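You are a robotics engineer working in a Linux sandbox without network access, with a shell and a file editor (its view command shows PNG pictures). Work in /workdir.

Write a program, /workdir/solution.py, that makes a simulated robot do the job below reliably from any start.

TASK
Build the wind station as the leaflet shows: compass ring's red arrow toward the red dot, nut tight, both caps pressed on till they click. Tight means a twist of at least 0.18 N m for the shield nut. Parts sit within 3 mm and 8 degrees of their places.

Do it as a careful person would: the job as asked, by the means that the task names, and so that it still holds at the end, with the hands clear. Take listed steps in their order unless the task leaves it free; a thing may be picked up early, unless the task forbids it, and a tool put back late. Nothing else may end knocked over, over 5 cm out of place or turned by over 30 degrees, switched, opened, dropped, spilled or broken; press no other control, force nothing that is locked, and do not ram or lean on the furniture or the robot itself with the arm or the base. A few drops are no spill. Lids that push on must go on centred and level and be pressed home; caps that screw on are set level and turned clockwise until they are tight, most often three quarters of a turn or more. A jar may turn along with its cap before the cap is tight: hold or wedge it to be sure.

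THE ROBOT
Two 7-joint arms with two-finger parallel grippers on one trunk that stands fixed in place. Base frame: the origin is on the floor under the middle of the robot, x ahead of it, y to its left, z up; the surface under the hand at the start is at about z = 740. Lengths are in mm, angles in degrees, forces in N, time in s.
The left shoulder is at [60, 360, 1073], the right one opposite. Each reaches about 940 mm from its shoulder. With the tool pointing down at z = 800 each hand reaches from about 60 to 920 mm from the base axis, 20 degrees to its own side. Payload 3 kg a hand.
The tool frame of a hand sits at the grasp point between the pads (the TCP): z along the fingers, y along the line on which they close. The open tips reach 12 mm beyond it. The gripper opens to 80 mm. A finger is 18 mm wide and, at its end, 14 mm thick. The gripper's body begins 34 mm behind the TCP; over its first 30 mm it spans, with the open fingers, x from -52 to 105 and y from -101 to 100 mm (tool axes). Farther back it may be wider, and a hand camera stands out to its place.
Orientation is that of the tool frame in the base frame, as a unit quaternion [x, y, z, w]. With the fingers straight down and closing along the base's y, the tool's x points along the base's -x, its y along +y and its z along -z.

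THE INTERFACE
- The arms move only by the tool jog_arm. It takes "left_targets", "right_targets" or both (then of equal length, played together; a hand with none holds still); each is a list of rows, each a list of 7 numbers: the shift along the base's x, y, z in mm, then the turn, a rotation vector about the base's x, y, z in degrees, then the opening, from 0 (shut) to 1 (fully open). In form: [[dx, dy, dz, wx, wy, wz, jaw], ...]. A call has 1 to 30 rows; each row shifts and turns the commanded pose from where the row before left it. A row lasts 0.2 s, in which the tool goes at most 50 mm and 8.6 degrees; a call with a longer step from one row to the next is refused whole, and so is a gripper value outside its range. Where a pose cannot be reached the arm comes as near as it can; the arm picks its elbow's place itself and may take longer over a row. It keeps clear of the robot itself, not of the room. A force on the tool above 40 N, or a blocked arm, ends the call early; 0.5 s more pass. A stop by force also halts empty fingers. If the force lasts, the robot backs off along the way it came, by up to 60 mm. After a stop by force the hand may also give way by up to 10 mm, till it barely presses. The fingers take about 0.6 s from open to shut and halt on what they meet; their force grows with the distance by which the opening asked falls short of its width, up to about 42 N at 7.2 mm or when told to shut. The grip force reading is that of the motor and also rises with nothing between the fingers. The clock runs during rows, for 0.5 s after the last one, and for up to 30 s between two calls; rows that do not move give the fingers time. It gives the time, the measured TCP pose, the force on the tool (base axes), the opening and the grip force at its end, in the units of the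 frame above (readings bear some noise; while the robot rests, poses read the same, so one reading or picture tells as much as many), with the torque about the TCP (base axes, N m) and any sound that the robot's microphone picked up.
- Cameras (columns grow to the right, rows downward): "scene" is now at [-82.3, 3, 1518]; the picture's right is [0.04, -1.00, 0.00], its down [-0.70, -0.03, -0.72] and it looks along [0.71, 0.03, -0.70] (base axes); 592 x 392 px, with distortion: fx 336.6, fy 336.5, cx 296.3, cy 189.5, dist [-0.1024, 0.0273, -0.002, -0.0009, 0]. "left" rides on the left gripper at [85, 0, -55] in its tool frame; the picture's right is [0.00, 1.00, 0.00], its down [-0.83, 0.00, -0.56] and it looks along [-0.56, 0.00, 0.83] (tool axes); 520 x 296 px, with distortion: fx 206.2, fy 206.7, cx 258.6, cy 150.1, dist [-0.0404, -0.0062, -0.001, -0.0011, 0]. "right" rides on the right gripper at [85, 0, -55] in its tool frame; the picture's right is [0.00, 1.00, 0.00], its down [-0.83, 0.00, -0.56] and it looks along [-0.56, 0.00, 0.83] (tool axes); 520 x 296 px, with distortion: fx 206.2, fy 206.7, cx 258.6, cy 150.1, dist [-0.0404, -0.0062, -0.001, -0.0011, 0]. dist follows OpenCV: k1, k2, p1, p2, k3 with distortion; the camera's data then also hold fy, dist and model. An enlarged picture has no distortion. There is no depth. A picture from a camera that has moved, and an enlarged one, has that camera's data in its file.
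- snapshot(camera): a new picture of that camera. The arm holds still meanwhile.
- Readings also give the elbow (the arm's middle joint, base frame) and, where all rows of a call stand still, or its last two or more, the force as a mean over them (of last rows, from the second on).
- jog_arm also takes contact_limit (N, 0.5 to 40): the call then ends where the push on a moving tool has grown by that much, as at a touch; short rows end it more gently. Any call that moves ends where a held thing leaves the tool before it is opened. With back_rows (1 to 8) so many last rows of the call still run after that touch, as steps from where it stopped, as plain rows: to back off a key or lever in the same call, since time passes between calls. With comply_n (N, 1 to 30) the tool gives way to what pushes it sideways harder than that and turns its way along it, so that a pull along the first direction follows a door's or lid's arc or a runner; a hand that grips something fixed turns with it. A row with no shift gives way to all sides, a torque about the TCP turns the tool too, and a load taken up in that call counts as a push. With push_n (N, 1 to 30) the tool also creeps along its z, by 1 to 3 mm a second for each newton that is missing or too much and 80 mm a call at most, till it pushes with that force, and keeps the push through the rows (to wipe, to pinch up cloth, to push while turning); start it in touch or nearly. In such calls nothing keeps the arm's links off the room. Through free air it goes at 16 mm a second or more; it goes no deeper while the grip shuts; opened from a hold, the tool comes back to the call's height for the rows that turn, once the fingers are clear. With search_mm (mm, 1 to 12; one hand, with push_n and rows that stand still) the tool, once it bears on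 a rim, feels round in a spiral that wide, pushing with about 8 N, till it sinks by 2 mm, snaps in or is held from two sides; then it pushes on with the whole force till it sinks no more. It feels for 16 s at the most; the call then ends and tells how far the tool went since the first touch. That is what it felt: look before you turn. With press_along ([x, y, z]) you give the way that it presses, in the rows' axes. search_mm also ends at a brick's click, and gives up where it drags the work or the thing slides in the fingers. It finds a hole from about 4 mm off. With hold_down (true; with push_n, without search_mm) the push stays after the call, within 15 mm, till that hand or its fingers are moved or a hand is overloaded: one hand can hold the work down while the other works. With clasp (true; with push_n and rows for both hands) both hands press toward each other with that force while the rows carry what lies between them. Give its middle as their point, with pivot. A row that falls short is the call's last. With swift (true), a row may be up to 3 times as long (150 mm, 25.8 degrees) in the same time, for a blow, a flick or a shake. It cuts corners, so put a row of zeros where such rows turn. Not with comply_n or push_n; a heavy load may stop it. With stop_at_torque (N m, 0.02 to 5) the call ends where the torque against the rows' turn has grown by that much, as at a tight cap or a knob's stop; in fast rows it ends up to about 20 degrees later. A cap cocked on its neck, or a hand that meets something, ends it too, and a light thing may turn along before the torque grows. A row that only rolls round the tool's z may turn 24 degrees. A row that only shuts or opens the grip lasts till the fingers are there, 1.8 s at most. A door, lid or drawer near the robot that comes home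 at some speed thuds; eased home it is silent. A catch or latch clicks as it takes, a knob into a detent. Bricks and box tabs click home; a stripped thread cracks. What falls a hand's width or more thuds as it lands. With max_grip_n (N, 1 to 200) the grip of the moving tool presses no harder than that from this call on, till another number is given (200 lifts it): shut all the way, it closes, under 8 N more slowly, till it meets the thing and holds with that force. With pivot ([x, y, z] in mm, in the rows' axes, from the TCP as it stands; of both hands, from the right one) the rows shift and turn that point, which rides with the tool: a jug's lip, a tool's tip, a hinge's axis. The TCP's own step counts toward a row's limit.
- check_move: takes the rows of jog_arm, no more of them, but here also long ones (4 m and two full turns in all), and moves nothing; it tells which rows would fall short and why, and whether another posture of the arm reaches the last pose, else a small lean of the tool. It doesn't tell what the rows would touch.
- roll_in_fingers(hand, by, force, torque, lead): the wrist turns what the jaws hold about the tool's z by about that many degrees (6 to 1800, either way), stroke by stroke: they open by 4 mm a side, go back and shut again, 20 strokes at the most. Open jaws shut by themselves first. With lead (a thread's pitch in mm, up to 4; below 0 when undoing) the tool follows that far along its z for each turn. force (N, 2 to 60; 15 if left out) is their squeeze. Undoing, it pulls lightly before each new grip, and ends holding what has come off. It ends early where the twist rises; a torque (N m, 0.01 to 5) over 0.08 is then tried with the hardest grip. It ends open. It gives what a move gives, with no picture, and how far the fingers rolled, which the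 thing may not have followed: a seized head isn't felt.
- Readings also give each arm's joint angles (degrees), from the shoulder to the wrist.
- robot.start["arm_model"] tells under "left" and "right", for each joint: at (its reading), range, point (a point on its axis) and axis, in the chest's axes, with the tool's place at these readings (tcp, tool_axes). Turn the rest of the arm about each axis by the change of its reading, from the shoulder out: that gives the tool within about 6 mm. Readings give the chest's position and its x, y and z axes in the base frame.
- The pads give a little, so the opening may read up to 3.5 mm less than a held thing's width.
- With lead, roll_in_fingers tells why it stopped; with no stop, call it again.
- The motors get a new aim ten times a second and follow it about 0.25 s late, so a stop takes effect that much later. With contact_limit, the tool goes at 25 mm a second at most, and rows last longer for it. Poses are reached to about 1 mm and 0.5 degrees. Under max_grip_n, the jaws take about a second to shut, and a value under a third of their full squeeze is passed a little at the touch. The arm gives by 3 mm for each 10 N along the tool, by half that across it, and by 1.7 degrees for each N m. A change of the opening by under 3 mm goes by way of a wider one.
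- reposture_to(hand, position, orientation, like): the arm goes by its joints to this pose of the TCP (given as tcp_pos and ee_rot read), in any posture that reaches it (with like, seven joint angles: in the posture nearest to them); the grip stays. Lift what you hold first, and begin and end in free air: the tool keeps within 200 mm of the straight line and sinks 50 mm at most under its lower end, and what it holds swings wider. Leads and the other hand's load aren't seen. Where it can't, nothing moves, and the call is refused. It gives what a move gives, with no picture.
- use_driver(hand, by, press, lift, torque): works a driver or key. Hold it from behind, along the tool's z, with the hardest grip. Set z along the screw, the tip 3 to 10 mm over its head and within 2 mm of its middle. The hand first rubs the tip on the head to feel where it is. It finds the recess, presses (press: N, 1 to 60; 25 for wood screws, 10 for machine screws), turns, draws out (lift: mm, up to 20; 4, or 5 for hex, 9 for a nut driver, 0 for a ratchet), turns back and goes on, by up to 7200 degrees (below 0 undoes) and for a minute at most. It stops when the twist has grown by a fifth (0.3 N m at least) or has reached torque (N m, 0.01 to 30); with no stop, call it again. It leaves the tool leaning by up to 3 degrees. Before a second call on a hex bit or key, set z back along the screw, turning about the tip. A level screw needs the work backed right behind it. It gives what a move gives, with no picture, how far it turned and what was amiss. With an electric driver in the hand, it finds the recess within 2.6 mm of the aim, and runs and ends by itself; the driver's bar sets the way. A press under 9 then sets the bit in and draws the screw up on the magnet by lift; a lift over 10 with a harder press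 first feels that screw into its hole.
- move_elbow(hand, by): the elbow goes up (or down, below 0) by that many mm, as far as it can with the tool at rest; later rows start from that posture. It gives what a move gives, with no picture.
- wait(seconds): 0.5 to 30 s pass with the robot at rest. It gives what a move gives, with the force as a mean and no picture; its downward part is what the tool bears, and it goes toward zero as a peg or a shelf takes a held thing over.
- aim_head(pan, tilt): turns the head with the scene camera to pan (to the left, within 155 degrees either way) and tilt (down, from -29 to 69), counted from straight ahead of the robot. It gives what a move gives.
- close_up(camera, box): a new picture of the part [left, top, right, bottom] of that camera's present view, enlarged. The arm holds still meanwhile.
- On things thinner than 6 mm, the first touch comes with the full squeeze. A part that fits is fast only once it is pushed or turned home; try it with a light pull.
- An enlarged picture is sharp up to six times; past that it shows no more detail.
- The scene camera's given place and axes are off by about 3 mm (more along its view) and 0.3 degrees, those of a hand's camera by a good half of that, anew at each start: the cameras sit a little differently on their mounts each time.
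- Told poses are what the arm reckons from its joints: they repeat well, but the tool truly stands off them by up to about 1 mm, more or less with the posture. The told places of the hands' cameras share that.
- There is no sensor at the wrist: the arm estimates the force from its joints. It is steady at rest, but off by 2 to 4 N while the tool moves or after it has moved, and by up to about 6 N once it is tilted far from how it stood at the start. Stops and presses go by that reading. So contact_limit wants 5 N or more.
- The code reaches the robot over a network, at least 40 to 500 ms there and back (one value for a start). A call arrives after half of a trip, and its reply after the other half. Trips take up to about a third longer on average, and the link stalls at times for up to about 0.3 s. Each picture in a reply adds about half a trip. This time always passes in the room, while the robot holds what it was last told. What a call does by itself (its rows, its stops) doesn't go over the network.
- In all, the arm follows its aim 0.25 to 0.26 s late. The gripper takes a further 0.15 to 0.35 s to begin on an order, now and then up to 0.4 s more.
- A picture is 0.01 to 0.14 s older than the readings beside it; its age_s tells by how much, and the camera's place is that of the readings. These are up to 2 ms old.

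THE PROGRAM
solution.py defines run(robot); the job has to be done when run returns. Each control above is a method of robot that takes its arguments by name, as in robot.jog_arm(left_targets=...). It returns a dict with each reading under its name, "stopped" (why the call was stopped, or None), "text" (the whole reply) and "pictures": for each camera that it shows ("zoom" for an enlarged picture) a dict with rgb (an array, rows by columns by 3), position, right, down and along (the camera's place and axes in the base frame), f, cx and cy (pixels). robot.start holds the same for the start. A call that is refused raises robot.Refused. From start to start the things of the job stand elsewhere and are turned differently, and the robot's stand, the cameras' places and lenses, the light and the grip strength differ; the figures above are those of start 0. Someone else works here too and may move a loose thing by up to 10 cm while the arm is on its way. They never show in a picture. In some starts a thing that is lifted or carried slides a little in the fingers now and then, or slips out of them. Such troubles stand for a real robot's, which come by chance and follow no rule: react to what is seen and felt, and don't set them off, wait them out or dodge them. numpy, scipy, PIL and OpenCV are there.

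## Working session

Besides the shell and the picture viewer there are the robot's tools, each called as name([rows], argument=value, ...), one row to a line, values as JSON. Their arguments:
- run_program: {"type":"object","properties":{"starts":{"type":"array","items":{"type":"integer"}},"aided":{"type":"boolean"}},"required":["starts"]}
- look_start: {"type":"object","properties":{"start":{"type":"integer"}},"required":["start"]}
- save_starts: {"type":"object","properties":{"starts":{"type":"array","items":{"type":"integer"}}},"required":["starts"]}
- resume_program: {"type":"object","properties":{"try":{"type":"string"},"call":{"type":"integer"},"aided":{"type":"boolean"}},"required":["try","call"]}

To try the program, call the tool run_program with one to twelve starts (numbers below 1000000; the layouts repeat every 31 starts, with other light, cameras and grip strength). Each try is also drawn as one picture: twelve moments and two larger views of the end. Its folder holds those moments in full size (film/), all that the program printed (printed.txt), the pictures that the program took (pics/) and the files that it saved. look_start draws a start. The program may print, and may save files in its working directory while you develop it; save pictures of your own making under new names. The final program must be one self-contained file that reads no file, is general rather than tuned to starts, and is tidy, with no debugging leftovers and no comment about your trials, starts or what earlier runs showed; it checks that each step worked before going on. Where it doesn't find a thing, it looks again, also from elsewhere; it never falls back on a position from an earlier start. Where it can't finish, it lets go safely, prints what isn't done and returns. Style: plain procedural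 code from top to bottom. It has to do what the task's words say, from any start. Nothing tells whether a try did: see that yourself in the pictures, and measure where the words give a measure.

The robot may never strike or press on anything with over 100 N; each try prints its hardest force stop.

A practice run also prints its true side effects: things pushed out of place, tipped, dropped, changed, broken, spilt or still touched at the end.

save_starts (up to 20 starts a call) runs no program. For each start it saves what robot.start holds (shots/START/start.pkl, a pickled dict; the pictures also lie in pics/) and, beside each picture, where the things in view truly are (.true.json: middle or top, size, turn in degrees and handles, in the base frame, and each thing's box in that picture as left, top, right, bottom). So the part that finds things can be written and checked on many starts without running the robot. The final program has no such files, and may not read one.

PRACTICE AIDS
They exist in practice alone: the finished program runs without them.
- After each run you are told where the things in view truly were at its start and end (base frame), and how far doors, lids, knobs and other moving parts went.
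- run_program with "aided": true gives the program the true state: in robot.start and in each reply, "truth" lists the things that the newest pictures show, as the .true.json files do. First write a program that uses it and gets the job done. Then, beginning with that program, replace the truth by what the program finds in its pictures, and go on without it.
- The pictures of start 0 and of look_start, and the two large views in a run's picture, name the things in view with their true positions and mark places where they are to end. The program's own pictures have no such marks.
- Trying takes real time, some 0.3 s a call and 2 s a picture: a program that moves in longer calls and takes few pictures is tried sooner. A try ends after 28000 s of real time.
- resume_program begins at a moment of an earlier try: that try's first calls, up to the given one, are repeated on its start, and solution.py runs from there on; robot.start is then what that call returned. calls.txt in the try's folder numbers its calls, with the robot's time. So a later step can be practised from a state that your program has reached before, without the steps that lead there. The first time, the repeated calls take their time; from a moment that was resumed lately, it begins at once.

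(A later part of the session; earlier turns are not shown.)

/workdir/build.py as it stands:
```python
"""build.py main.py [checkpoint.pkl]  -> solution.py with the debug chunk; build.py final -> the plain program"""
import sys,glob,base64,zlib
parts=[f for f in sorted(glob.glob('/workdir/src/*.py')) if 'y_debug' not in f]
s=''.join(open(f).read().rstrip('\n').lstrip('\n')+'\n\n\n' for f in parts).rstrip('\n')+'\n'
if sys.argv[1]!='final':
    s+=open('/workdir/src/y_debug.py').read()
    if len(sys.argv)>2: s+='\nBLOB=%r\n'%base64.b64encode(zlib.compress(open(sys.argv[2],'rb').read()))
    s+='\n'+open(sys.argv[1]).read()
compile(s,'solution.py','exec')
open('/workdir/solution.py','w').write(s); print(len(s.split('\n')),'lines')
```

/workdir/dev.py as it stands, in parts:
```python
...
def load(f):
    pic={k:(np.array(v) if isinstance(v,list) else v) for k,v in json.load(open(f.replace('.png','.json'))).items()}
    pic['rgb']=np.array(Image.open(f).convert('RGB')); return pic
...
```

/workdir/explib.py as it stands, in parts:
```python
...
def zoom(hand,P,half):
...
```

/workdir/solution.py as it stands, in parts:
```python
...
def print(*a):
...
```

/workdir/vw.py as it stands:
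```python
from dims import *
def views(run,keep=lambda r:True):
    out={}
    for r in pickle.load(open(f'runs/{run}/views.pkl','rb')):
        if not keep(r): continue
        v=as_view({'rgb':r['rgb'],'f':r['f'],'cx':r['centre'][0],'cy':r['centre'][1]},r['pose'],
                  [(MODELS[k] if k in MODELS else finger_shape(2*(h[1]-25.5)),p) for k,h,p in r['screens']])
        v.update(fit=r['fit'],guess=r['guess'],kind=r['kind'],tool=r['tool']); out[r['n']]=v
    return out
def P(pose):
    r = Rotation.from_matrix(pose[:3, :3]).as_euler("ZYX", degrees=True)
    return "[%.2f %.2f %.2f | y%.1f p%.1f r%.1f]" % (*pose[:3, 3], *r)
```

```bash
cd /workdir && cp -r src src_049 && python3 build.py final && python3 lint.py && cp solution.py solution_050.py; grep -n -i "truth\|debug\|open(\|pickle\|trial\|start [0-9]\|earlier\|TODO\|sleep" solution.py; head -40 solution.py; awk 'length>120' solution.py | wc -l; python3 -c "
print([(s,s%31) for s in (20011,31422,42833,54244,65655,77066,88477,99888,111299,122710,134121,145532)])"
```

```text
1985 lines
unused globals: ['run']
"""Builds the wind station in the order of the leaflet.

Every part has a small model made of convex solids. The head camera finds the parts by colour, the hand
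cameras fit the models' edges to close-ups, and the hands lean outward so that they reach the far posts.
Lengths are in mm, angles in degrees, poses are 4 x 4 matrices in the base frame.
"""
import functools
import itertools

import cv2
import numpy as np
from scipy.spatial import ConvexHull
from scipy.spatial.transform import Rotation

TABLE, TABLE_FRONT = 740.0, 550.0


class Mishap(Exception):
    """A step did not go as it should have."""


# ---------------------------------------------------------------- poses

def shift(x=0.0, y=0.0, z=0.0):
    pose = np.eye(4)
    pose[:3, 3] = x, y, z
    return pose


def turn(x=0.0, y=0.0, z=0.0):
    pose = np.eye(4)
    pose[:3, :3] = cv2.Rodrigues(np.radians([x, y, z]))[0]
    return pose


def about(point, angle):
    """A turn round the upright line through the point."""
    return shift(*point) @ turn(z=angle) @ shift(*-point)


0
[(20011, 16), (31422, 19), (42833, 22), (54244, 25), (65655, 28), (77066, 0), (88477, 3), (99888, 6), (111299, 9), (122710, 12), (134121, 15), (145532, 18)]
```

run_program(starts=[20011,31422,42833,54244,65655,77066,88477,99888,111299,122710,134121,145532])

```text
start 20011: the program ran to its end; ended at 1191 s after 503 calls; force stops 0; side effects: none; picture: runs/050_start20011/film.png
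truly, at the start (base frame, mm): spindle bearing middle [598.0, 41.0, 753.0], turned -85.0 degrees; spindle bearing middle [602.0, -9.0, 753.0], turned -85.0 degrees; rotor hub middle [622.0, 146.0, 752.0], turned -78.0 degrees; wind scoop middle [722.0, 288.0, 775.0], turned 104.0 degrees; wind scoop middle [794.0, 306.0, 775.0], turned 104.0 degrees; wind scoop middle [867.0, 325.0, 775.0], turned 104.0 degrees; compass ring middle [628.0, -201.0, 745.0], turned -52.0 degrees; vane hub middle [630.0, -301.0, 752.0], turned -94.0 degrees; vane tail middle [849.0, -359.0, 785.0], turned -124.0 degrees; vane pointer middle [806.0, -315.0, 768.0], turned -124.0 degrees; shield plate middle [725.0, 101.0, 751.0], turned -67.0 degrees; shield plate middle [688.0, -35.0, 751.0], turned -84.0 degrees; shield plate middle [726.0, -127.0, 751.0], turned -83.0 degrees; shield roof middle [703.0, -309.0, 751.0], turned -97.0 degrees; spindle cap middle [606.0, -59.0, 758.0], turned -85.0 degrees; spindle cap middle [611.0, -109.0, 758.0], turned -85.0 degrees
truly, at the end (base frame, mm): spindle bearing middle [827.0, 99.0, 809.0], turned -74.0 degrees; spindle bearing middle [827.0, -171.0, 809.0], turned -124.0 degrees; rotor hub middle [823.0, 101.0, 825.0], turned 150.0 degrees; wind scoop middle [879.0, 122.0, 836.0], turned 30.0 degrees; wind scoop middle [782.0, 133.0, 836.0], turned 150.0 degrees; wind scoop middle [820.0, 42.0, 836.0], turned -90.0 degrees; compass ring middle [827.0, -171.0, 783.0], turned 90.0 degrees; vane hub middle [827.0, -171.0, 825.0], turned -89.0 degrees; vane tail middle [828.0, -229.0, 846.0], turned -89.0 degrees; vane pointer middle [827.0, -125.0, 829.0], turned 91.0 degrees; shield plate middle [827.0, -36.0, 812.0], turned -89.0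 degrees; shield plate middle [827.0, -35.0, 794.0], turned -84.0 degrees; shield plate middle [827.0, -35.0, 776.0], turned -83.0 degrees; shield roof middle [827.0, -36.0, 830.0], turned -82.0 degrees; spindle cap middle [827.0, 99.0, 846.0], turned -70.0 degrees; spindle cap middle [827.0, -171.0, 846.0], turned -40.0 degrees
The nut is tight: it stands fast under 0.44 N m.
Trouble with the compass ring: a move of the right hand was stopped in row 5 (right hand): the held thing left the tool; the commanded pose is now the measured one
A cap has clicked home.
A cap has clicked home.
The wind station is built.

start 31422: the program ran to its end; ended at 886 s after 441 calls; force stops 0; side effects: none; picture: runs/050_start31422/film.png
truly, at the start (base frame, mm): spindle bearing middle [625.0, 70.0, 753.0], turned -91.0 degrees; spindle bearing middle [624.0, 20.0, 753.0], turned -91.0 degrees; rotor hub middle [654.0, 152.0, 752.0], turned -78.0 degrees; wind scoop middle [657.0, 336.0, 775.0], turned 64.0 degrees; wind scoop middle [724.0, 302.0, 775.0], turned 64.0 degrees; wind scoop middle [791.0, 269.0, 775.0], turned 64.0 degrees; compass ring middle [633.0, -169.0, 745.0], turned -34.0 degrees; vane hub middle [584.0, -260.0, 752.0], turned -93.0 degrees; vane tail middle [890.0, -395.0, 785.0], turned -88.0 degrees; vane pointer middle [829.0, -386.0, 768.0], turned -88.0 degrees; shield plate middle [712.0, 49.0, 751.0], turned -93.0 degrees; shield plate middle [709.0, -37.0, 751.0], turned -86.0 degrees; shield plate middle [728.0, -134.0, 751.0], turned -90.0 degrees; shield roof middle [748.0, -300.0, 751.0], turned -94.0 degrees; spindle cap middle [624.0, -30.0, 758.0], turned -91.0 degrees; spindle cap middle [623.0, -80.0,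 758.0], turned -91.0 degrees
truly, at the end (base frame, mm): spindle bearing middle [829.0, 101.0, 809.0], turned -90.0 degrees; spindle bearing middle [827.0, -169.0, 809.0], turned -127.0 degrees; rotor hub middle [825.0, 103.0, 825.0], turned 151.0 degrees; wind scoop middle [881.0, 124.0, 836.0], turned 31.0 degrees; wind scoop middle [782.0, 133.0, 836.0], turned 151.0 degrees; wind scoop middle [823.0, 44.0, 836.0], turned -89.0 degrees; compass ring middle [827.0, -169.0, 783.0], turned 90.0 degrees; vane hub middle [828.0, -169.0, 825.0], turned -91.0 degrees; vane tail middle [828.0, -228.0, 846.0], turned -91.0 degrees; vane pointer middle [828.0, -123.0, 829.0], turned 89.0 degrees; shield plate middle [828.0, -34.0, 812.0], turned -108.0 degrees; shield plate middle [828.0, -34.0, 794.0], turned -87.0 degrees; shield plate middle [828.0, -34.0, 776.0], turned -91.0 degrees; shield roof middle [828.0, -34.0, 830.0], turned -80.0 degrees; spindle cap middle [829.0, 101.0, 846.0], turned -77.0 degrees; spindle cap middle [828.0, -169.0, 846.0], turned -76.0 degrees
The nut is tight: it stands fast under 0.60 N m.
A cap has clicked home.
A cap has clicked home.
The wind station is built.

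start 42833: the program ran to its end; ended at 914 s after 444 calls; force stops 0; side effects: none; picture: runs/050_start42833/film.png
truly, at the start (base frame, mm): spindle bearing middle [615.0, 58.0, 753.0], turned -85.0 degrees; spindle bearing middle [619.0, 8.0, 753.0], turned -85.0 degrees; rotor hub middle [689.0, 170.0, 752.0], turned -91.0 degrees; wind scoop middle [637.0, 271.0, 775.0], turned 92.0 degrees; wind scoop middle [712.0, 273.0, 775.0], turned 91.0 degrees; wind scoop middle [787.0, 275.0, 775.0], turned 91.0 degrees; compass ring middle [638.0, -188.0, 745.0], turned -68.0 degrees; vane hub middle [645.0, -344.0, 752.0], turned -109.0 degrees; vane tail middle [954.0, -375.0, 785.0], turned -80.0 degrees; vane pointer middle [893.0, -374.0, 768.0], turned -80.0 degrees; shield plate middle [704.0, 71.0, 751.0], turned -87.0 degrees; shield plate middle [732.0, -43.0, 751.0], turned -90.0 degrees; shield plate middle [730.0, -163.0, 751.0], turned -89.0 degrees; shield roof middle [801.0, -318.0, 751.0], turned -72.0 degrees; spindle cap middle [623.0, -42.0, 758.0], turned -85.0 degrees; spindle cap middle [628.0, -92.0, 758.0], turned -85.0 degrees
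truly, at the end (base frame, mm): spindle bearing middle [828.0, 100.0, 809.0], turned -65.0 degrees; spindle bearing middle [828.0, -170.0, 809.0], turned -123.0 degrees; rotor hub middle [833.0, 102.0, 825.0], turned 29.0 degrees; wind scoop middle [881.0, 122.0, 836.0], turned 29.0 degrees; wind scoop middle [783.0, 134.0, 836.0], turned 149.0 degrees; wind scoop middle [821.0, 43.0, 836.0], turned -91.0 degrees; compass ring middle [828.0, -170.0, 783.0], turned 90.0 degrees; vane hub middle [828.0, -170.0, 825.0], turned -91.0 degrees; vane tail middle [827.0, -229.0, 846.0], turned -91.0 degrees; vane pointer middle [828.0, -124.0, 829.0], turned 89.0 degrees; shield plate middle [828.0, -35.0, 812.0], turned -101.0 degrees; shield plate middle [828.0, -35.0, 794.0], turned -91.0 degrees; shield plate middle [828.0, -35.0, 776.0], turned -90.0 degrees; shield roof middle [828.0, -35.0, 830.0], turned -57.0 degrees; spindle cap middle [828.0, 100.0, 846.0], turned -70.0 degrees; spindle cap middle [827.0, -170.0, 846.0], turned -70.0 degrees
The nut is tight: it stands fast under 0.54 N m.
A cap has clicked home.
A cap has clicked home.
The wind station is built.

start 54244: the program ran to its end; ended at 951 s after 502 calls; force stops 0; side effects: none; picture: runs/050_start54244/film.png
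truly, at the start (base frame, mm): spindle bearing middle [644.0, 37.0, 753.0], turned -103.0 degrees; spindle bearing middle [633.0, -12.0, 753.0], turned -103.0 degrees; rotor hub middle [631.0, 180.0, 752.0], turned -62.0 degrees; wind scoop middle [677.0, 299.0, 775.0], turned 91.0 degrees; wind scoop middle [752.0, 300.0, 775.0], turned 91.0 degrees; wind scoop middle [827.0, 302.0, 775.0], turned 91.0 degrees; compass ring middle [650.0, -195.0, 745.0], turned -55.0 degrees; vane hub middle [640.0, -310.0, 752.0], turned -102.0 degrees; vane tail middle [828.0, -387.0, 785.0], turned -83.0 degrees; vane pointer middle [767.0, -382.0, 768.0], turned -83.0 degrees; shield plate middle [726.0, 79.0, 751.0], turned -85.0 degrees; shield plate middle [725.0, -30.0, 751.0], turned -90.0 degrees; shield plate middle [733.0, -170.0, 751.0], turned -77.0 degrees; shield roof middle [827.0, -271.0, 751.0], turned -97.0 degrees; spindle cap middle [622.0, -60.0, 758.0], turned -103.0 degrees; spindle cap middle [611.0, -109.0, 758.0], turned -103.0 degrees
truly, at the end (base frame, mm): spindle bearing middle [829.0, 100.0, 809.0], turned -95.0 degrees; spindle bearing middle [828.0, -171.0, 809.0], turned -125.0 degrees; rotor hub middle [833.0, 102.0, 825.0], turned 28.0 degrees; wind scoop middle [881.0, 121.0, 836.0], turned 28.0 degrees; wind scoop middle [821.0, 43.0, 836.0], turned -92.0 degrees; wind scoop middle [784.0, 134.0, 836.0], turned 148.0 degrees; compass ring middle [828.0, -170.0, 783.0], turned 90.0 degrees; vane hub middle [828.0, -171.0, 825.0], turned -91.0 degrees; vane tail middle [828.0, -229.0, 846.0], turned -91.0 degrees; vane pointer middle [829.0, -124.0, 829.0], turned 89.0 degrees; shield plate middle [828.0, -35.0, 812.0], turned -101.0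 degrees; shield plate middle [828.0, -35.0, 794.0], turned -91.0 degrees; shield plate middle [828.0, -35.0, 776.0], turned -77.0 degrees; shield roof middle [828.0, -35.0, 830.0], turned -173.0 degrees; spindle cap middle [829.0, 100.0, 846.0], turned -88.0 degrees; spindle cap middle [828.0, -170.0, 846.0], turned -118.0 degrees
The nut is tight: it stands fast under 0.36 N m.
Trouble with the rotor hub: the rotor hub is not where it was
A cap has clicked home.
A cap has clicked home.
The wind station is built.

start 65655: the program ran to its end; ended at 910 s after 440 calls; force stops 0; side effects: none; picture: runs/050_start65655/film.png
truly, at the start (base frame, mm): spindle bearing middle [628.0, 48.0, 753.0], turned -87.0 degrees; spindle bearing middle [630.0, -2.0, 753.0], turned -87.0 degrees; rotor hub middle [629.0, 178.0, 752.0], turned -86.0 degrees; wind scoop middle [656.0, 343.0, 775.0], turned 72.0 degrees; wind scoop middle [728.0, 319.0, 775.0], turned 72.0 degrees; wind scoop middle [799.0, 296.0, 775.0], turned 72.0 degrees; compass ring middle [649.0, -184.0, 745.0], turned -58.0 degrees; vane hub middle [584.0, -283.0, 752.0], turned -84.0 degrees; vane tail middle [946.0, -319.0, 785.0], turned -58.0 degrees; vane pointer middle [888.0, -341.0, 768.0], turned -58.0 degrees; shield plate middle [719.0, 84.0, 751.0], turned -116.0 degrees; shield plate middle [710.0, -38.0, 751.0], turned -84.0 degrees; shield plate middle [732.0, -122.0, 751.0], turned -85.0 degrees; shield roof middle [769.0, -264.0, 751.0], turned -105.0 degrees; spindle cap middle [633.0, -52.0, 758.0], turned -87.0 degrees; spindle cap middle [636.0, -101.0, 758.0], turned -87.0 degrees
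truly, at the end (base frame, mm): spindle bearing middle [832.0, 102.0, 809.0], turned -68.0 degrees; spindle bearing middle [829.0, -168.0, 809.0], turned -32.0 degrees; rotor hub middle [828.0, 105.0, 825.0], turned 150.0 degrees; wind scoop middle [884.0, 125.0, 836.0], turned 30.0 degrees; wind scoop middle [786.0, 136.0, 836.0], turned 150.0 degrees; wind scoop middle [825.0, 46.0, 836.0], turned -90.0 degrees; compass ring middle [829.0, -167.0, 783.0], turned 89.0 degrees; vane hub middle [830.0, -168.0, 825.0], turned -91.0 degrees; vane tail middle [829.0, -226.0, 846.0], turned -91.0 degrees; vane pointer middle [831.0, -121.0, 829.0], turned 89.0 degrees; shield plate middle [831.0, -33.0, 812.0], turned -132.0 degrees; shield plate middle [831.0, -33.0, 794.0], turned -40.0 degrees; shield plate middle [831.0, -33.0, 776.0], turned -85.0 degrees; shield roof middle [831.0, -33.0, 830.0], turned -92.0 degrees; spindle cap middle [832.0, 103.0, 846.0], turned -73.0 degrees; spindle cap middle [829.0, -167.0, 846.0], turned -43.0 degrees
The nut is tight: it stands fast under 0.41 N m.
A cap has clicked home.
A cap has clicked home.
The wind station is built.

start 77066: the program ran to its end; ended at 1118 s after 480 calls; force stops 0; side effects: none; picture: runs/050_start77066/film.png
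truly, at the start (base frame, mm): spindle bearing middle [636.0, 63.0, 753.0], turned -98.0 degrees; spindle bearing middle [629.0, 14.0, 753.0], turned -98.0 degrees; rotor hub middle [624.0, 155.0, 752.0], turned -76.0 degrees; wind scoop middle [709.0, 313.0, 775.0], turned 102.0 degrees; wind scoop middle [782.0, 328.0, 775.0], turned 102.0 degrees; wind scoop middle [855.0, 344.0, 775.0], turned 102.0 degrees; compass ring middle [627.0, -185.0, 745.0], turned -45.0 degrees; vane hub middle [658.0, -304.0, 752.0], turned -79.0 degrees; vane tail middle [962.0, -305.0, 785.0], turned -106.0 degrees; vane pointer middle [907.0, -277.0, 768.0], turned -106.0 degrees; shield plate middle [717.0, 106.0, 751.0], turned -82.0 degrees; shield plate middle [731.0, -36.0, 751.0], turned -78.0 degrees; shield plate middle [730.0, -131.0, 751.0], turned -103.0 degrees; shield roof middle [824.0, -305.0, 751.0], turned -104.0 degrees; spindle cap middle [621.0, -35.0, 758.0], turned -98.0 degrees; spindle cap middle [614.0, -85.0, 758.0], turned -98.0 degrees
truly, at the end (base frame, mm): spindle bearing middle [831.0, 101.0, 809.0], turned -78.0 degrees; spindle bearing middle [829.0, -169.0, 809.0], turned -144.0 degrees; rotor hub middle [827.0, 103.0, 825.0], turned 149.0 degrees; wind scoop middle [883.0, 122.0, 836.0], turned 29.0 degrees; wind scoop middle [785.0, 135.0, 836.0], turned 149.0 degrees; wind scoop middle [823.0, 44.0, 836.0], turned -91.0 degrees; compass ring middle [829.0, -169.0, 783.0], turned 90.0 degrees; vane hub middle [829.0, -169.0, 825.0], turned 15.0 degrees; vane tail middle [962.0, -305.0, 785.0], turned -106.0 degrees; vane pointer middle [907.0, -277.0, 768.0], turned -106.0 degrees; shield plate middle [830.0, -34.0, 812.0], turned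 -98.0 degrees; shield plate middle [830.0, -34.0, 794.0], turned -79.0 degrees; shield plate middle [830.0, -34.0, 776.0], turned -103.0 degrees; shield roof middle [830.0, -34.0, 830.0], turned -90.0 degrees; spindle cap middle [831.0, 101.0, 846.0], turned -83.0 degrees; spindle cap middle [829.0, -169.0, 846.0], turned -38.0 degrees
The nut is tight: it stands fast under 0.51 N m.
A cap has clicked home.
A cap has clicked home.
Trouble with the tail: the vane rack cannot be slid as far as needed
Trouble with the tail: the vane rack cannot be slid as far as needed
Trouble with the tail: the vane rack cannot be slid as far as needed
Trouble with the tail: the vane rack cannot be slid as far as needed
Trouble with the tail: the vane rack cannot be slid as far as needed
Trouble with the tail: the vane rack cannot be slid as far as needed
Trouble with the tail: the vane rack cannot be slid as far as needed
Not done: the tail, the pointer

start 88477: the program ran to its end; ended at 970 s after 466 calls; force stops 0; side effects: none; picture: runs/050_start88477/film.png
truly, at the start (base frame, mm): spindle bearing middle [638.0, 56.0, 753.0], turned -92.0 degrees; spindle bearing middle [637.0, 6.0, 753.0], turned -92.0 degrees; rotor hub middle [640.0, 133.0, 752.0], turned -101.0 degrees; wind scoop middle [760.0, 320.0, 775.0], turned 93.0 degrees; wind scoop middle [835.0, 324.0, 775.0], turned 93.0 degrees; wind scoop middle [910.0, 328.0, 775.0], turned 93.0 degrees; compass ring middle [616.0, -183.0, 745.0], turned -54.0 degrees; vane hub middle [645.0, -332.0, 752.0], turned -74.0 degrees; vane tail middle [900.0, -297.0, 785.0], turned -101.0 degrees; vane pointer middle [843.0, -274.0, 768.0], turned -101.0 degrees; shield plate middle [725.0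, 48.0, 751.0], turned -89.0 degrees; shield plate middle [722.0, -41.0, 751.0], turned -89.0 degrees; shield plate middle [735.0, -193.0, 751.0], turned -86.0 degrees; shield roof middle [730.0, -299.0, 751.0], turned -89.0 degrees; spindle cap middle [635.0, -44.0, 758.0], turned -92.0 degrees; spindle cap middle [633.0, -94.0, 758.0], turned -92.0 degrees
truly, at the end (base frame, mm): spindle bearing middle [829.0, 102.0, 809.0], turned -72.0 degrees; spindle bearing middle [829.0, -168.0, 809.0], turned -41.0 degrees; rotor hub middle [834.0, 104.0, 825.0], turned 30.0 degrees; wind scoop middle [882.0, 125.0, 836.0], turned 30.0 degrees; wind scoop middle [784.0, 136.0, 836.0], turned 150.0 degrees; wind scoop middle [823.0, 45.0, 836.0], turned -90.0 degrees; compass ring middle [828.0, -168.0, 783.0], turned 90.0 degrees; vane hub middle [829.0, -168.0, 825.0], turned -91.0 degrees; vane tail middle [828.0, -226.0, 846.0], turned -91.0 degrees; vane pointer middle [830.0, -122.0, 829.0], turned 89.0 degrees; shield plate middle [829.0, -33.0, 812.0], turned -104.0 degrees; shield plate middle [829.0, -33.0, 794.0], turned -90.0 degrees; shield plate middle [829.0, -33.0, 776.0], turned -87.0 degrees; shield roof middle [829.0, -33.0, 830.0], turned -75.0 degrees; spindle cap middle [830.0, 102.0, 846.0], turned -77.0 degrees; spindle cap middle [829.0, -168.0, 846.0], turned -48.0 degrees
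Trouble with the third plate: the shield plate is not where it was
The nut is tight: it stands fast under 0.78 N m.
A cap has clicked home.
A cap has clicked home.
The wind station is built.

start 99888: the program ran to its end; ended at 934 s after 472 calls; force stops 0; side effects: none; picture: runs/050_start99888/film.png
truly, at the start (base frame, mm): spindle bearing middle [628.0, 76.0, 753.0], turned -87.0 degrees; spindle bearing middle [630.0, 27.0, 753.0], turned -87.0 degrees; rotor hub middle [709.0, 172.0, 752.0], turned -91.0 degrees; wind scoop middle [683.0, 363.0, 775.0], turned 56.0 degrees; wind scoop middle [745.0, 320.0, 775.0], turned 56.0 degrees; wind scoop middle [806.0, 278.0, 775.0], turned 56.0 degrees; compass ring middle [647.0, -209.0, 745.0], turned -85.0 degrees; vane hub middle [601.0, -323.0, 752.0], turned -60.0 degrees; vane tail middle [916.0, -288.0, 785.0], turned -80.0 degrees; vane pointer middle [855.0, -286.0, 768.0], turned -80.0 degrees; shield plate middle [713.0, 69.0, 751.0], turned -82.0 degrees; shield plate middle [710.0, -46.0, 751.0], turned -87.0 degrees; shield plate middle [724.0, -148.0, 751.0], turned -86.0 degrees; shield roof middle [757.0, -257.0, 751.0], turned -88.0 degrees; spindle cap middle [633.0, -23.0, 758.0], turned -87.0 degrees; spindle cap middle [635.0, -73.0, 758.0], turned -87.0 degrees
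truly, at the end (base frame, mm): spindle bearing middle [830.0, 101.0, 809.0], turned -91.0 degrees; spindle bearing middle [828.0, -169.0, 809.0], turned -125.0 degrees; rotor hub middle [830.0, 96.0, 825.0], turned -89.0 degrees; wind scoop middle [882.0, 125.0, 836.0], turned 31.0 degrees; wind scoop middle [825.0, 44.0, 836.0], turned -89.0 degrees; wind scoop middle [783.0, 134.0, 836.0], turned 151.0 degrees; compass ring middle [828.0, -169.0, 783.0], turned 90.0 degrees; vane hub middle [828.0, -169.0, 825.0], turned -90.0 degrees; vane tail middle [829.0, -227.0, 846.0], turned -90.0 degrees; vane pointer middle [829.0, -123.0, 829.0], turned 90.0 degrees; shield plate middle [829.0, -34.0, 812.0], turned -95.0 degrees; shield plate middle [829.0, -33.0, 794.0], turned -89.0 degrees; shield plate middle [829.0, -34.0, 776.0], turned -86.0 degrees; shield roof middle [829.0, -34.0, 830.0], turned -74.0 degrees; spindle cap middle [830.0, 101.0, 846.0], turned -72.0 degrees; spindle cap middle [828.0, -169.0, 846.0], turned -43.0 degrees
Trouble with the third plate: the shield plate is not where it was
The nut is tight: it stands fast under 0.62 N m.
A cap has clicked home.
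A cap has clicked home.
The wind station is built.

start 111299: the program ran to its end; ended at 909 s after 469 calls; force stops 0; side effects: none; picture: runs/050_start111299/film.png
truly, at the start (base frame, mm): spindle bearing middle [650.0, 52.0, 753.0], turned -98.0 degrees; spindle bearing middle [643.0, 2.0, 753.0], turned -98.0 degrees; rotor hub middle [638.0, 138.0, 752.0], turned -96.0 degrees; wind scoop middle [642.0, 301.0, 775.0], turned 101.0 degrees; wind scoop middle [715.0, 315.0, 775.0], turned 101.0 degrees; wind scoop middle [789.0, 330.0, 775.0], turned 101.0 degrees; compass ring middle [615.0, -193.0, 745.0], turned -58.0 degrees; vane hub middle [643.0, -285.0, 752.0], turned -126.0 degrees; vane tail middle [906.0, -284.0, 785.0], turned -58.0 degrees; vane pointer middle [848.0, -305.0, 768.0], turned -58.0 degrees; shield plate middle [727.0, 59.0, 751.0], turned -100.0 degrees; shield plate middle [727.0, -28.0, 751.0], turned -97.0 degrees; shield plate middle [723.0, -111.0, 751.0], turned -89.0 degrees; shield roof middle [751.0, -285.0, 751.0], turned -87.0 degrees; spindle cap middle [636.0, -48.0, 758.0], turned -98.0 degrees; spindle cap middle [630.0, -97.0, 758.0], turned -98.0 degrees
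truly, at the end (base frame, mm): spindle bearing middle [830.0, 102.0, 809.0], turned -80.0 degrees; spindle bearing middle [829.0, -168.0, 809.0], turned -26.0 degrees; rotor hub middle [834.0, 105.0, 825.0], turned 31.0 degrees; wind scoop middle [881.0, 125.0, 836.0], turned 31.0 degrees; wind scoop middle [783.0, 135.0, 836.0], turned 151.0 degrees; wind scoop middle [824.0, 45.0, 836.0], turned -89.0 degrees; compass ring middle [830.0, -168.0, 783.0], turned 90.0 degrees; vane hub middle [829.0, -168.0, 825.0], turned -91.0 degrees; vane tail middle [829.0, -226.0, 846.0], turned -90.0 degrees; vane pointer middle [830.0, -121.0, 829.0], turned 89.0 degrees; shield plate middle [830.0, -32.0, 812.0], turned -116.0 degrees; shield plate middle [830.0, -33.0, 794.0], turned -98.0 degrees; shield plate middle [830.0, -33.0, 776.0], turned -89.0 degrees; shield roof middle [830.0, -33.0, 830.0], turned -72.0 degrees; spindle cap middle [830.0, 102.0, 846.0], turned -83.0 degrees; spindle cap middle [829.0, -168.0, 846.0], turned -38.0 degrees
The nut is tight: it stands fast under 0.79 N m.
A cap has clicked home.
A cap has clicked home.
The wind station is built.

start 122710: the program ran to its end; ended at 966 s after 496 calls; force stops 0; side effects: none; picture: runs/050_start122710/film.png
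truly, at the start (base frame, mm): spindle bearing middle [649.0, 73.0, 753.0], turned -101.0 degrees; spindle bearing middle [639.0, 24.0, 753.0], turned -101.0 degrees; rotor hub middle [734.0, 225.0, 752.0], turned -73.0 degrees; wind scoop middle [823.0, 234.0, 775.0], turned 123.0 degrees; wind scoop middle [886.0, 274.0, 775.0], turned 123.0 degrees; wind scoop middle [949.0, 315.0, 775.0], turned 123.0 degrees; compass ring middle [635.0, -178.0, 745.0], turned -53.0 degrees; vane hub middle [614.0, -305.0, 752.0], turned -94.0 degrees; vane tail middle [820.0, -394.0, 785.0], turned -97.0 degrees; vane pointer middle [762.0, -374.0, 768.0], turned -97.0 degrees; shield plate middle [729.0, 72.0, 751.0], turned -89.0 degrees; shield plate middle [727.0, -41.0, 751.0], turned -93.0 degrees; shield plate middle [725.0, -153.0, 751.0], turned -93.0 degrees; shield roof middle [682.0, -281.0, 751.0], turned -98.0 degrees; spindle cap middle [629.0, -25.0, 758.0], turned -101.0 degrees; spindle cap middle [619.0, -74.0, 758.0], turned -101.0 degrees
truly, at the end (base frame, mm): spindle bearing middle [830.0, 104.0, 809.0], turned -94.0 degrees; spindle bearing middle [830.0, -166.0, 809.0], turned -124.0 degrees; rotor hub middle [834.0, 107.0, 825.0], turned 31.0 degrees; wind scoop middle [825.0, 47.0, 836.0], turned -89.0 degrees; wind scoop middle [882.0, 128.0, 836.0], turned 31.0 degrees; wind scoop middle [784.0, 137.0, 836.0], turned 151.0 degrees; compass ring middle [830.0, -167.0, 783.0], turned 90.0 degrees; vane hub middle [830.0, -166.0, 825.0], turned -90.0 degrees; vane tail middle [830.0, -225.0, 846.0], turned -90.0 degrees; vane pointer middle [830.0, -120.0, 829.0], turned 90.0 degrees; shield plate middle [830.0, -31.0, 812.0], turned -104.0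 degrees; shield plate middle [830.0, -31.0, 794.0], turned -93.0 degrees; shield plate middle [830.0, -31.0, 776.0], turned -93.0 degrees; shield roof middle [830.0, -31.0, 830.0], turned -84.0 degrees; spindle cap middle [830.0, 104.0, 846.0], turned -87.0 degrees; spindle cap middle [830.0, -166.0, 846.0], turned -117.0 degrees
The nut is tight: it stands fast under 0.57 N m.
A cap has clicked home.
A cap has clicked home.
The wind station is built.

start 134121: the program ran to its end; ended at 1080 s after 454 calls; force stops 0; side effects: none; picture: runs/050_start134121/film.png
truly, at the start (base frame, mm): spindle bearing middle [636.0, 49.0, 753.0], turned -96.0 degrees; spindle bearing middle [631.0, 0.0, 753.0], turned -96.0 degrees; rotor hub middle [663.0, 152.0, 752.0], turned -99.0 degrees; wind scoop middle [756.0, 257.0, 775.0], turned 108.0 degrees; wind scoop middle [827.0, 280.0, 775.0], turned 108.0 degrees; wind scoop middle [899.0, 304.0, 775.0], turned 108.0 degrees; compass ring middle [649.0, -182.0, 745.0], turned -59.0 degrees; vane hub middle [594.0, -289.0, 752.0], turned -89.0 degrees; vane tail middle [859.0, -404.0, 785.0], turned -113.0 degrees; vane pointer middle [809.0, -370.0, 768.0], turned -113.0 degrees; shield plate middle [734.0, 52.0, 751.0], turned -86.0 degrees; shield plate middle [709.0, -37.0, 751.0], turned -90.0 degrees; shield plate middle [734.0, -164.0, 751.0], turned -92.0 degrees; shield roof middle [696.0, -290.0, 751.0], turned -76.0 degrees; spindle cap middle [626.0, -50.0, 758.0], turned -96.0 degrees; spindle cap middle [621.0, -100.0, 758.0], turned -96.0 degrees
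truly, at the end (base frame, mm): spindle bearing middle [829.0, 102.0, 809.0], turned -80.0 degrees; spindle bearing middle [829.0, -168.0, 809.0], turned -42.0 degrees; rotor hub middle [834.0, 104.0, 825.0], turned 30.0 degrees; wind scoop middle [882.0, 125.0, 836.0], turned 30.0 degrees; wind scoop middle [784.0, 135.0, 836.0], turned 150.0 degrees; wind scoop middle [823.0, 45.0, 836.0], turned -90.0 degrees; compass ring middle [829.0, -168.0, 783.0], turned 90.0 degrees; vane hub middle [829.0, -168.0, 825.0], turned -90.0 degrees; vane tail middle [829.0, -227.0, 846.0], turned -90.0 degrees; vane pointer middle [829.0, -122.0, 829.0], turned 90.0 degrees; shield plate middle [829.0, -33.0, 812.0], turned -102.0 degrees; shield plate middle [829.0, -33.0, 794.0], turned -91.0 degrees; shield plate middle [829.0, -33.0, 776.0], turned -93.0 degrees; shield roof middle [829.0, -33.0, 830.0], turned -61.0 degrees; spindle cap middle [830.0, 102.0, 846.0], turned -80.0 degrees; spindle cap middle [829.0, -168.0, 846.0], turned -51.0 degrees
The nut is tight: it stands fast under 0.49 N m.
A cap has clicked home.
A cap has clicked home.
The wind station is built.

start 145532: the program ran to its end; ended at 918 s after 454 calls; force stops 0; side effects: none; picture: runs/050_start145532/film.png
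truly, at the start (base frame, mm): spindle bearing middle [642.0, 56.0, 753.0], turned -86.0 degrees; spindle bearing middle [645.0, 6.0, 753.0], turned -86.0 degrees; rotor hub middle [673.0, 207.0, 752.0], turned -83.0 degrees; wind scoop middle [793.0, 230.0, 775.0], turned 119.0 degrees; wind scoop middle [858.0, 266.0, 775.0], turned 119.0 degrees; wind scoop middle [924.0, 303.0, 775.0], turned 119.0 degrees; compass ring middle [638.0, -180.0, 745.0], turned -55.0 degrees; vane hub middle [661.0, -290.0, 752.0], turned -92.0 degrees; vane tail middle [888.0, -324.0, 785.0], turned -61.0 degrees; vane pointer middle [830.0, -343.0, 768.0], turned -61.0 degrees; shield plate middle [726.0, 56.0, 751.0], turned -89.0 degrees; shield plate middle [723.0, -28.0, 751.0], turned -89.0 degrees; shield plate middle [728.0, -142.0, 751.0], turned -88.0 degrees; shield roof middle [735.0, -275.0, 751.0], turned -90.0 degrees; spindle cap middle [649.0, -44.0, 758.0], turned -86.0 degrees; spindle cap middle [652.0, -94.0, 758.0], turned -86.0 degrees
truly, at the end (base frame, mm): spindle bearing middle [830.0, 101.0, 809.0], turned -67.0 degrees; spindle bearing middle [828.0, -169.0, 809.0], turned -31.0 degrees; rotor hub middle [826.0, 104.0, 825.0], turned 151.0 degrees; wind scoop middle [882.0, 125.0, 836.0], turned 31.0 degrees; wind scoop middle [783.0, 134.0, 836.0], turned 151.0 degrees; wind scoop middle [824.0, 44.0, 836.0], turned -89.0 degrees; compass ring middle [829.0, -168.0, 783.0], turned 89.0 degrees; vane hub middle [829.0, -169.0, 825.0], turned -90.0 degrees; vane tail middle [829.0, -227.0, 846.0], turned -90.0 degrees; vane pointer middle [829.0, -122.0, 829.0], turned 90.0 degrees; shield plate middle [829.0, -33.0, 812.0], turned -105.0 degrees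; shield plate middle [829.0, -33.0, 794.0], turned -59.0 degrees; shield plate middle [829.0, -33.0, 776.0], turned -89.0 degrees; shield roof middle [829.0, -33.0, 830.0], turned -76.0 degrees; spindle cap middle [830.0, 101.0, 846.0], turned -72.0 degrees; spindle cap middle [828.0, -169.0, 846.0], turned -71.0 degrees
The nut is tight: it stands fast under 0.81 N m.
A cap has clicked home.
A cap has clicked home.
The wind station is built.
```

save_starts(starts=[77066])

```text
shots/77066: start.pkl, pics/000_scene.true.json, pics/000_right.true.json, pics/000_left.true.json
```

```bash
cd /workdir && cat off.py; python3 - <<'E'
import glob,pickle,numpy as np
rows=[]
for f in sorted(glob.glob('shots/*/start.pkl')):
    s=pickle.load(open(f,'rb'))
    j=np.array(s['arm_model']['right']['point'])+s['chest position']
    rows.append([int(f.split('/')[1]),*s['chest position'],*j[0],np.linalg.norm(j[3]-j[0])+np.linalg.norm(j[4]-j[3]), s['chest axes'][0][1]])
rows=np.array(rows); np.set_printoptions(suppress=True,precision=3,linewidth=150)
print(len(rows)); print(rows.min(0)); print(rows.max(0)); print(rows[rows[:,0]==77066]); print(rows[rows[:,0]==0])
E
ls -d runs/*_start{0,31,62,93,124,155,186} 2>/dev/null | tail; grep -a "DRAG" runs/033_start155/printed.txt runs/034_start186/printed.txt; cat fk.py | head -50
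```

```text
from vw import *
import time
for f in 'd_robot e_survey f_handle g_build h_stray i_run'.split(): exec(open('src/%s.py'%f).read())
def ck(run,tag):
    return pickle.load(open(f'runs/{run}/ck_{tag}.pkl','rb'))
36
[   0.      -0.3     -0.2   1072.8     59.7   -360.2   1072.8    719.249   -0.   ]
[77066.        0.2       0.2    1073.3      60.2    -359.8    1073.3     719.443     0.   ]
[[77066.       -0.        0.     1073.       60.     -360.     1073.      719.399    -0.   ]]
[[   0.      -0.      -0.1   1073.2     60.    -360.1   1073.2    719.332   -0.   ]]
runs/011_start0
runs/012_start0
runs/013_start0
runs/014_start0
runs/017_start31
runs/018_start62
runs/025_start93
runs/026_start124
runs/033_start155
runs/034_start186
runs/033_start155/printed.txt:DRAG [782.12 296.48 740.00 | y12.0 p0.0 r0.0] [782.12 296.48 740.00 | y12.0 p0.0 r0.0] [752.78 290.23 740.00 | y12.0 p0.0 r0.0] 10 44
runs/033_start155/printed.txt:DRAG [944.22 -265.16 740.00 | y-15.7 p0.0 r0.0] [940.97 -276.71 740.00 | y-9.7 p0.0 r0.0] [793.13 -251.37 740.00 | y-9.7 p0.0 r0.0] 25 39
runs/034_start186/printed.txt:DRAG [781.22 298.55 740.00 | y12.1 p0.0 r0.0] [781.22 298.55 740.00 | y12.1 p0.0 r0.0] [751.88 292.27 740.00 | y12.1 p0.0 r0.0] 10 44
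runs/034_start186/printed.txt:DRAG [939.00 -265.35 740.00 | y-15.8 p0.0 r0.0] [935.74 -276.90 740.00 | y-9.8 p0.0 r0.0] [802.69 -254.03 740.00 | y-9.8 p0.0 r0.0] 20 37
from off import *
import json, glob
from PIL import Image
def pic(run, n):
    d = json.load(open(f'runs/{run}/pics/{n:03d}_zoom.json')); d['rgb'] = np.array(Image.open(f'runs/{run}/pics/{n:03d}_zoom.png').convert('RGB')); return d
def PP(pose):
    r = Rotation.from_matrix(pose[:3, :3]).as_euler("ZYX", degrees=True)
    return "[%.1f %.1f %.1f | y%.0f p%.1f r%.1f]" % (*pose[:3, 3], *r)
class Fake:
    def __init__(s, run, start): s.run, s.start, s.next = run, pickle.load(open(f'shots/{start}/start.pkl', 'rb')), None
    def close_up(s, **k): return {'pictures': {'zoom': pic(s.run, s.next)}}
if __name__ == '__main__':
    run = '041_start9032'; R = Fake(run, 9032); job = connect(R); hand = 'right'
    ns = sorted(int(f.split('/')[-1][:3]) for f in glob.glob(f'runs/{run}/pics/*zoom.png'))
    import off; off.move = lambda *a, **k: None
    R.next = ns[1]; calibrate(job, hand)
    def V(n, w):
        R.next = n; job['now'][hand + '_width'] = w; return close_up(job, hand, [[600, 0, 700]], 5)
    M = MODELS['cap']
    v = V(364, 80); pose, s = search(M, [shift(622, -65, 750)], v, 10, (5, 5, 0.3, 0, 0, 0)); print('pick', PP(pose), s, 'tool', PP(v['tool']))
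    held = inverse(grip_pose((0, 6.5), 0, 18)); print('nominal', PP(held))
    v = V(369, 20.3); v['screens'] += [(M, v['tool'] @ held)]
    beam = shift(830, -31, 740) @ turn(z=-90)
    pose, s = search(shape(post_solids(POST_X)[-1:]), [beam], dict(v, screens=v['screens'] + [(MODELS['vane hub'], shift(830, -166, 812) @ turn(z=15))]), 4, (3, 3, 0, 0, 0, 0)); print('pin', PP(pose @ shift(135)), s, 'tool', PP(v['tool']))
    for n in (371, 373):
        v = V(n, 20.3); view = in_tool_frame(v); print(n, 'tool', PP(v['tool']), 'cap if nominal', PP(v['tool'] @ inverse(grip_pose((0, 6.5), 0, 18))))
        loose = (3, 0.6, 3, 1, 6, 1)
        poses = [nudged(held, [0, 0, 0, 0, tip, 0]) for tip in range(-36, 37, 6)]
        fits = [search(M, [held], view, 0.8, (0.6, 0.6, 0.4, 1, 0.7, 1)), search(M, [held], view, 0.8, loose), search(M, poses, view, 10, loose, (0, 2), 8)]
        for p, s in fits: print('   ', PP(p), round(s, 2), PP(v['tool'] @ p))
```

```bash
cd /workdir && cat src/e_survey.py; sed -n 70,105p src/b_models.py; python3 - <<'E'
import json,glob
fs=sorted(glob.glob('runs/050_start77066/pics/*zoom.json'))
print([f.split('/')[-1][:3] for f in fs if json.load(open(f))['position'][2]>1400])
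E
```

```text
# ---------------------------------------------------------------- finding things with the head camera

# Ranges of log(red / green), log(blue / green) and log(brightness), each relative to the table top.
COLOURS = {
    "white": ((0.04, 0.36), (0.0, 0.3), (0.3, 9)),
    "black": ((-0.04, 0.36), (-0.04, 0.32), (-9, -0.65)),
    "dark": ((0.06, 0.45), (-0.1, 0.45), (-9, 0.1)),
    "steel": ((0.06, 0.45), (-0.1, 0.45), (-9, 9)),
    "blue": ((-9, -0.14), (0.38, 9), (-9, 9)),
    "navy": ((-0.2, 0.3), (0.33, 9), (-0.9, 0.2)),
    "green": ((-9, -0.2), (-9, -0.05), (-0.9, 9)),
    "orange": ((0.66, 9), (-9, -0.12), (-9, 9)),
    "red": ((0.75, 9), (-0.25, 9), (-9, 9)),
    "wood": ((0.31, 0.64), (-0.44, -0.07), (-0.9, 9)),
    "gold": ((0.2, 0.68), (-9, -0.45), (-9, 9)),
}
# For each kind: its colours and the turn after which it looks the same again (0 for a round thing).
LOOKS = {
    "shield plate": (("white",), 0), "shield roof": (("green",), 0), "shield nut": (("black",), 0),
    "compass ring": (("white",), 360), "bearing": (("navy",), 0), "cap": (("red",), 0),
    "rotor hub": (("black",), 120), "vane hub": (("blue",), 180), "scoop": (("orange",), 360),
    "pointer": (("blue", "gold"), 360), "tail": (("blue",), 360),
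    "scoop rack": (("wood",), 180), "vane rack": (("wood",), 180), "tray": (("wood",), 180),
}
KIT = {"shield plate": 3, "shield roof": 1, "shield nut": 1, "compass ring": 1, "bearing": 2, "cap": 2,
       "rotor hub": 1, "vane hub": 1, "scoop": 3, "pointer": 1, "tail": 1}
HUB = {"scoop": "rotor hub", "pointer": "vane hub", "tail": "vane hub"}
HOLDER = {"bearing": "tray", "cap": "tray", "scoop": "scoop rack", "pointer": "vane rack", "tail": "vane rack"}


def balanced(view):
    """The view's colours relative to that of the green table top."""
    rgb = view["rgb"] + 8
    cloth = rgb[rgb[..., 1] > 1.04 * rgb[..., [0, 2]].max(2)]
    return rgb / np.median(cloth if len(cloth) > 5000 else rgb.reshape(-1, 3), axis=0)


def tinted(view, colours):
    red, green, blue = np.log(cv2.GaussianBlur(colours, (0, 0), 1)).transpose(2, 0, 1)
    return dict(view, tint=np.dstack([red - green, blue - green, (red + green + blue) / 3]))


def joined(tiles, f=1400.0):
    """One view made of several close-ups from the same place."""
    spans = [(np.array([[0, 0], tile["rgb"].shape[1::-1]]) - tile["centre"]) * f / tile["f"] for tile in tiles]
    low, high = np.min(spans, axis=(0, 1)), np.max(spans, axis=(0, 1))
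    size = tuple(int(extent) for extent in high - low)
    total, weights = np.zeros(size[::-1] + (3,), np.float32), np.full(size[::-1] + (1,), 1e-6, np.float32)
    for tile in tiles:
        rgb, zoom = balanced(tile), f / tile["f"]
        warp = np.c_[np.eye(2) * zoom, -tile["centre"] * zoom - low]
        weight = np.outer(np.hanning(rgb.shape[0]), np.hanning(rgb.shape[1])).astype(np.float32)
        weight = cv2.warpAffine(weight, warp, size)[..., None]
        total += weight * cv2.warpAffine(rgb, warp, size, flags=cv2.INTER_CUBIC, borderMode=cv2.BORDER_REPLICATE)
        weights += weight
    colours = np.maximum((total + 1e-6) / weights, 0.02)
    return tinted(as_view({"rgb": 90 * colours, "f": f, "cx": -low[0], "cy": -low[1]}, tiles[0]["pose"]), colours)


def colour_mask(view, colours):
    masks = [((view["tint"] > low) & (view["tint"] < high)).all(2)
             for low, high in (np.transpose(COLOURS[colour]) for colour in colours)]
    return cv2.morphologyEx(np.any(masks, axis=0).astype(np.uint8), cv2.MORPH_CLOSE, np.ones((5, 5), np.uint8))


def silhouette(view, solids, pose):
    """The area that the solids cover in the view, cut to its box, and that box's upper left corner."""
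    shapes = [project(view, carried(pose, solid)) for solid in solids]
    corner = np.floor(np.vstack(shapes).min(0)).astype(int)
    area = np.zeros(np.ceil(np.vstack(shapes).max(0) - corner + 1).astype(int)[::-1], np.uint8)
    for pixels in shapes:
        cv2.fillConvexPoly(area, cv2.convexHull((pixels - corner).round().astype(np.int32)), 1)
    return area, corner


def coverage(view, mask, solids, pose):
    """The share of the solids' picture that the mask covers."""
    area, corner = silhouette(view, solids, pose)
    pixels = np.argwhere(area)[:, ::-1] + corner
    column, row = pixels[in_frame(view, pixels, 0)].T
    return mask[row, column].sum() / len(pixels)


def lay_over(view, blob, corner, model, pose):
    """Slides the model over the table till it covers the most of the blob. Gives how alike they are, and the pose."""
    area, origin = silhouette(view, model["solids"], pose)
    padded = np.pad(blob, [(extent, extent) for extent in area.shape])
    overlaps = cv2.matchTemplate(padded, area, cv2.TM_CCORR)
    shared = overlaps.max()
    way = np.argwhere(overlaps > 0.98 * shared).mean(0)[::-1] + corner - area.shape[::-1] - origin
    middle = carried(pose, model["middle"])
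    moved = shift(*on_level(view, project(view, middle) + way, middle[2]) - middle) @ pose
    return shared / (area.sum() + blob.sum() - shared), moved


def sightings(view, kind, rests, taken):
    """The fits of a kind to the free blobs of its colour as (score, pose). rests: the ways that it may lie."""
    model, (colours, period) = MODELS[kind], LOOKS[kind]
    mask = colour_mask(view, colours) & (1 - taken)
    count, labels, boxes, middles = cv2.connectedComponentsWithStats(cv2.dilate(mask, np.ones((11, 11), np.uint8)))
    found = []
    for label in range(1, count):
        left, top, wide, high, _ = boxes[label]
        box = np.s_[top:top + high, left:left + wide]
        blob = mask[box] * (labels[box] == label)
        if blob.sum() < 60 or max(wide, high) > 12 * model["radius"]:
            continue
        for rest in rests:
            middle = carried(rest, model["middle"])
            place = shift(*on_level(view, middles[label], middle[2])[:2])
            yaws = np.arange(0, max(period if tilt_of(rest) % 180 < 1 else 360, 1), min(350 // model["radius"], 10))
            laid = [lay_over(view, blob, (left, top), model, place @ turn(z=yaw) @ shift(*-middle[:2]) @ rest)
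                    for yaw in yaws]
            best = max(alike for alike, _ in laid)
            if best > 0.15:
                poses = [pose for alike, pose in laid if alike > 0.8 * best]
                pose, support = search(model, poses, view, 7, (9, 9, 0, 0, 0, 9 * (len(yaws) > 1)))
                found.append((support * np.sqrt(coverage(view, mask, model["solids"], pose)), pose))
    return found


def find_beam(view):
    """The beam's pose, from its orange post at one end and its red dot at the other."""
    spots = []
    for colour, height, least in (("orange", 42, 500), ("red", 24, 20)):
        _, _, boxes, middles = cv2.connectedComponentsWithStats(colour_mask(view, [colour]))
        spots.append([on_level(view, middle, TABLE + height)[:2]
                      for box, middle in zip(boxes[1:], middles[1:]) if box[4] > least])
    fits = [(None, 0.0)]
    for post in spots[0]:
        for dot in spots[1]:
            if abs(length(dot - post) - np.hypot(2 * POST_X, 37)) < 10:
                pose = shift(*post, TABLE) @ turn(z=bearing_of(dot - post) + bearing_of([2 * POST_X, 37]))
                fits.append(search(MODELS["beam"], [pose @ shift(POST_X)], view, 8, (9, 9, 0, 0, 0, 3)))
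    return max(fits, key=lambda fit: fit[1])


def stored_rest(kind):
    """How a kind lies when it has not been touched."""
    if kind not in HOLDER:
        return shift(z=TABLE)
    return shift(z=TABLE + 10) if HOLDER[kind] == "tray" else shift(z=TABLE + 30.3) @ turn(y=2.7)


def covered(view, bodies):
    """The mask of what the bodies cover in the view."""
    mask = np.zeros(view["rgb"].shape[:2], np.uint8)
    for model, pose in bodies:
        for solid in model["solids"]:
            pixels = project(view, carried(pose, solid)).clip(-9999, 9999)
            cv2.fillConvexPoly(mask, cv2.convexHull(pixels.round().astype(np.int32)), 1)
    return mask


def take_stock(view, wanted, known):
    """The best sightings of the wanted kinds (a list with repeats) that hide neither each other nor known bodies."""
    taken, things, wanted, before = covered(view, known) | 1 - covered(view, [WORKSPACE]), [], list(wanted), -1
    while len(things) > before:
        before = len(things)
        seen = [(score, kind, pose) for kind in sorted(set(wanted))
                for score, pose in sightings(view, kind, [stored_rest(kind)], taken)]
        for score, kind, pose in sorted(seen, key=lambda entry: -entry[0]):
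            if score > 0.2 and kind in wanted and coverage(view, taken, MODELS[kind]["solids"], pose) < 0.5:
                things.append({"kind": kind, "pose": pose, "doubted": False})
                wanted.remove(kind)
                taken |= covered(view, [(MODELS[kind], pose)])
    return things



def beam_shape():
    posts = [solid for x in (-POST_X, 0, POST_X) for solid in post_solids(x)]
    return shape([block(-168.5, 168.5, 43, 0, 22.8)] + posts, [circle(5, 24) + [POST_X, -37, 0]])


@functools.lru_cache
def finger_shape(opening):
    """Both fingers in the tool frame."""
    arc = np.radians([0, 22.5, 45, 67.5, 90])
    profile = [(8.75, -5.35)] + list(zip(4.45 + 4.3 * np.cos(arc), 7.7 + 4.3 * np.sin(arc)))
    halves = [[(x, y, z) for x, z in profile for y in layer] for layer in ((0, 9.2), (9.2, 14.1))]
    halves.append([(8.75, 8, -5.35), (8.75, 14.6, -5.35), (10, 17.5, -22.9), (10, 25.5, -22.9)])
    return shape([np.array([[flip * x, side * (opening / 2 + y), z] for x, y, z in half for flip in (1, -1)])
                  for half in halves for side in (1, -1)])


def hand_shape():
    """The gripper's body, its camera and the wrist in the tool frame."""
    body = np.vstack([oblong(-15, 15, 92, -34), oblong(-20, 20, 101, -42), oblong(-32, 32, 101, -100)])
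    stalk = np.array([[x, y, z] for y in (-16, 16) for x, z in ((78, -62), (78, -82), (30, -88), (30, -100))], float)
    return shape([body, stalk, block(76, 110, 16, -82, -47), block(-52, -27, 17, -82, -43),
                  block(-50, 50, 50, -250, -100)])


HAND = hand_shape()
TABLE_TOP = shape([block(TABLE_FRONT, 1300, 800, -100, 0)]), shift(z=TABLE)
WORKSPACE = shape([block(TABLE_FRONT + 8, 1150, 610, 0, 30)]), shift(z=TABLE)
MODELS = {
    "beam": beam_shape(), "shield plate": dish_shape(31), "shield roof": dish_shape(36), "shield nut": nut_shape(),
    "compass ring": ring_shape(), "bearing": bearing_shape(), "cap": cap_shape(), "rotor hub": hub_shape(3),
    "vane hub": hub_shape(2), "scoop": scoop_shape(), "pointer": pointer_shape(), "tail": tail_shape(),
    "scoop rack": shape([block(-110, 110, 22, 0, 30)]), "vane rack": shape([block(-55, 55, 22, 0, 30)]),
    "tray": shape([block(-100, 100, 25, 0, 10)]),
}

['013', '014', '015', '016', '017', '018', '430', '431', '432', '433', '434', '435', '446', '447', '448', '449', '450', '451', '462', '463', '464', '465', '466', '467', '477', '478', '479', '480', '481', '482', '493', '494', '495', '496', '497', '498', '508', '509', '510', '511', '512', '513']
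```

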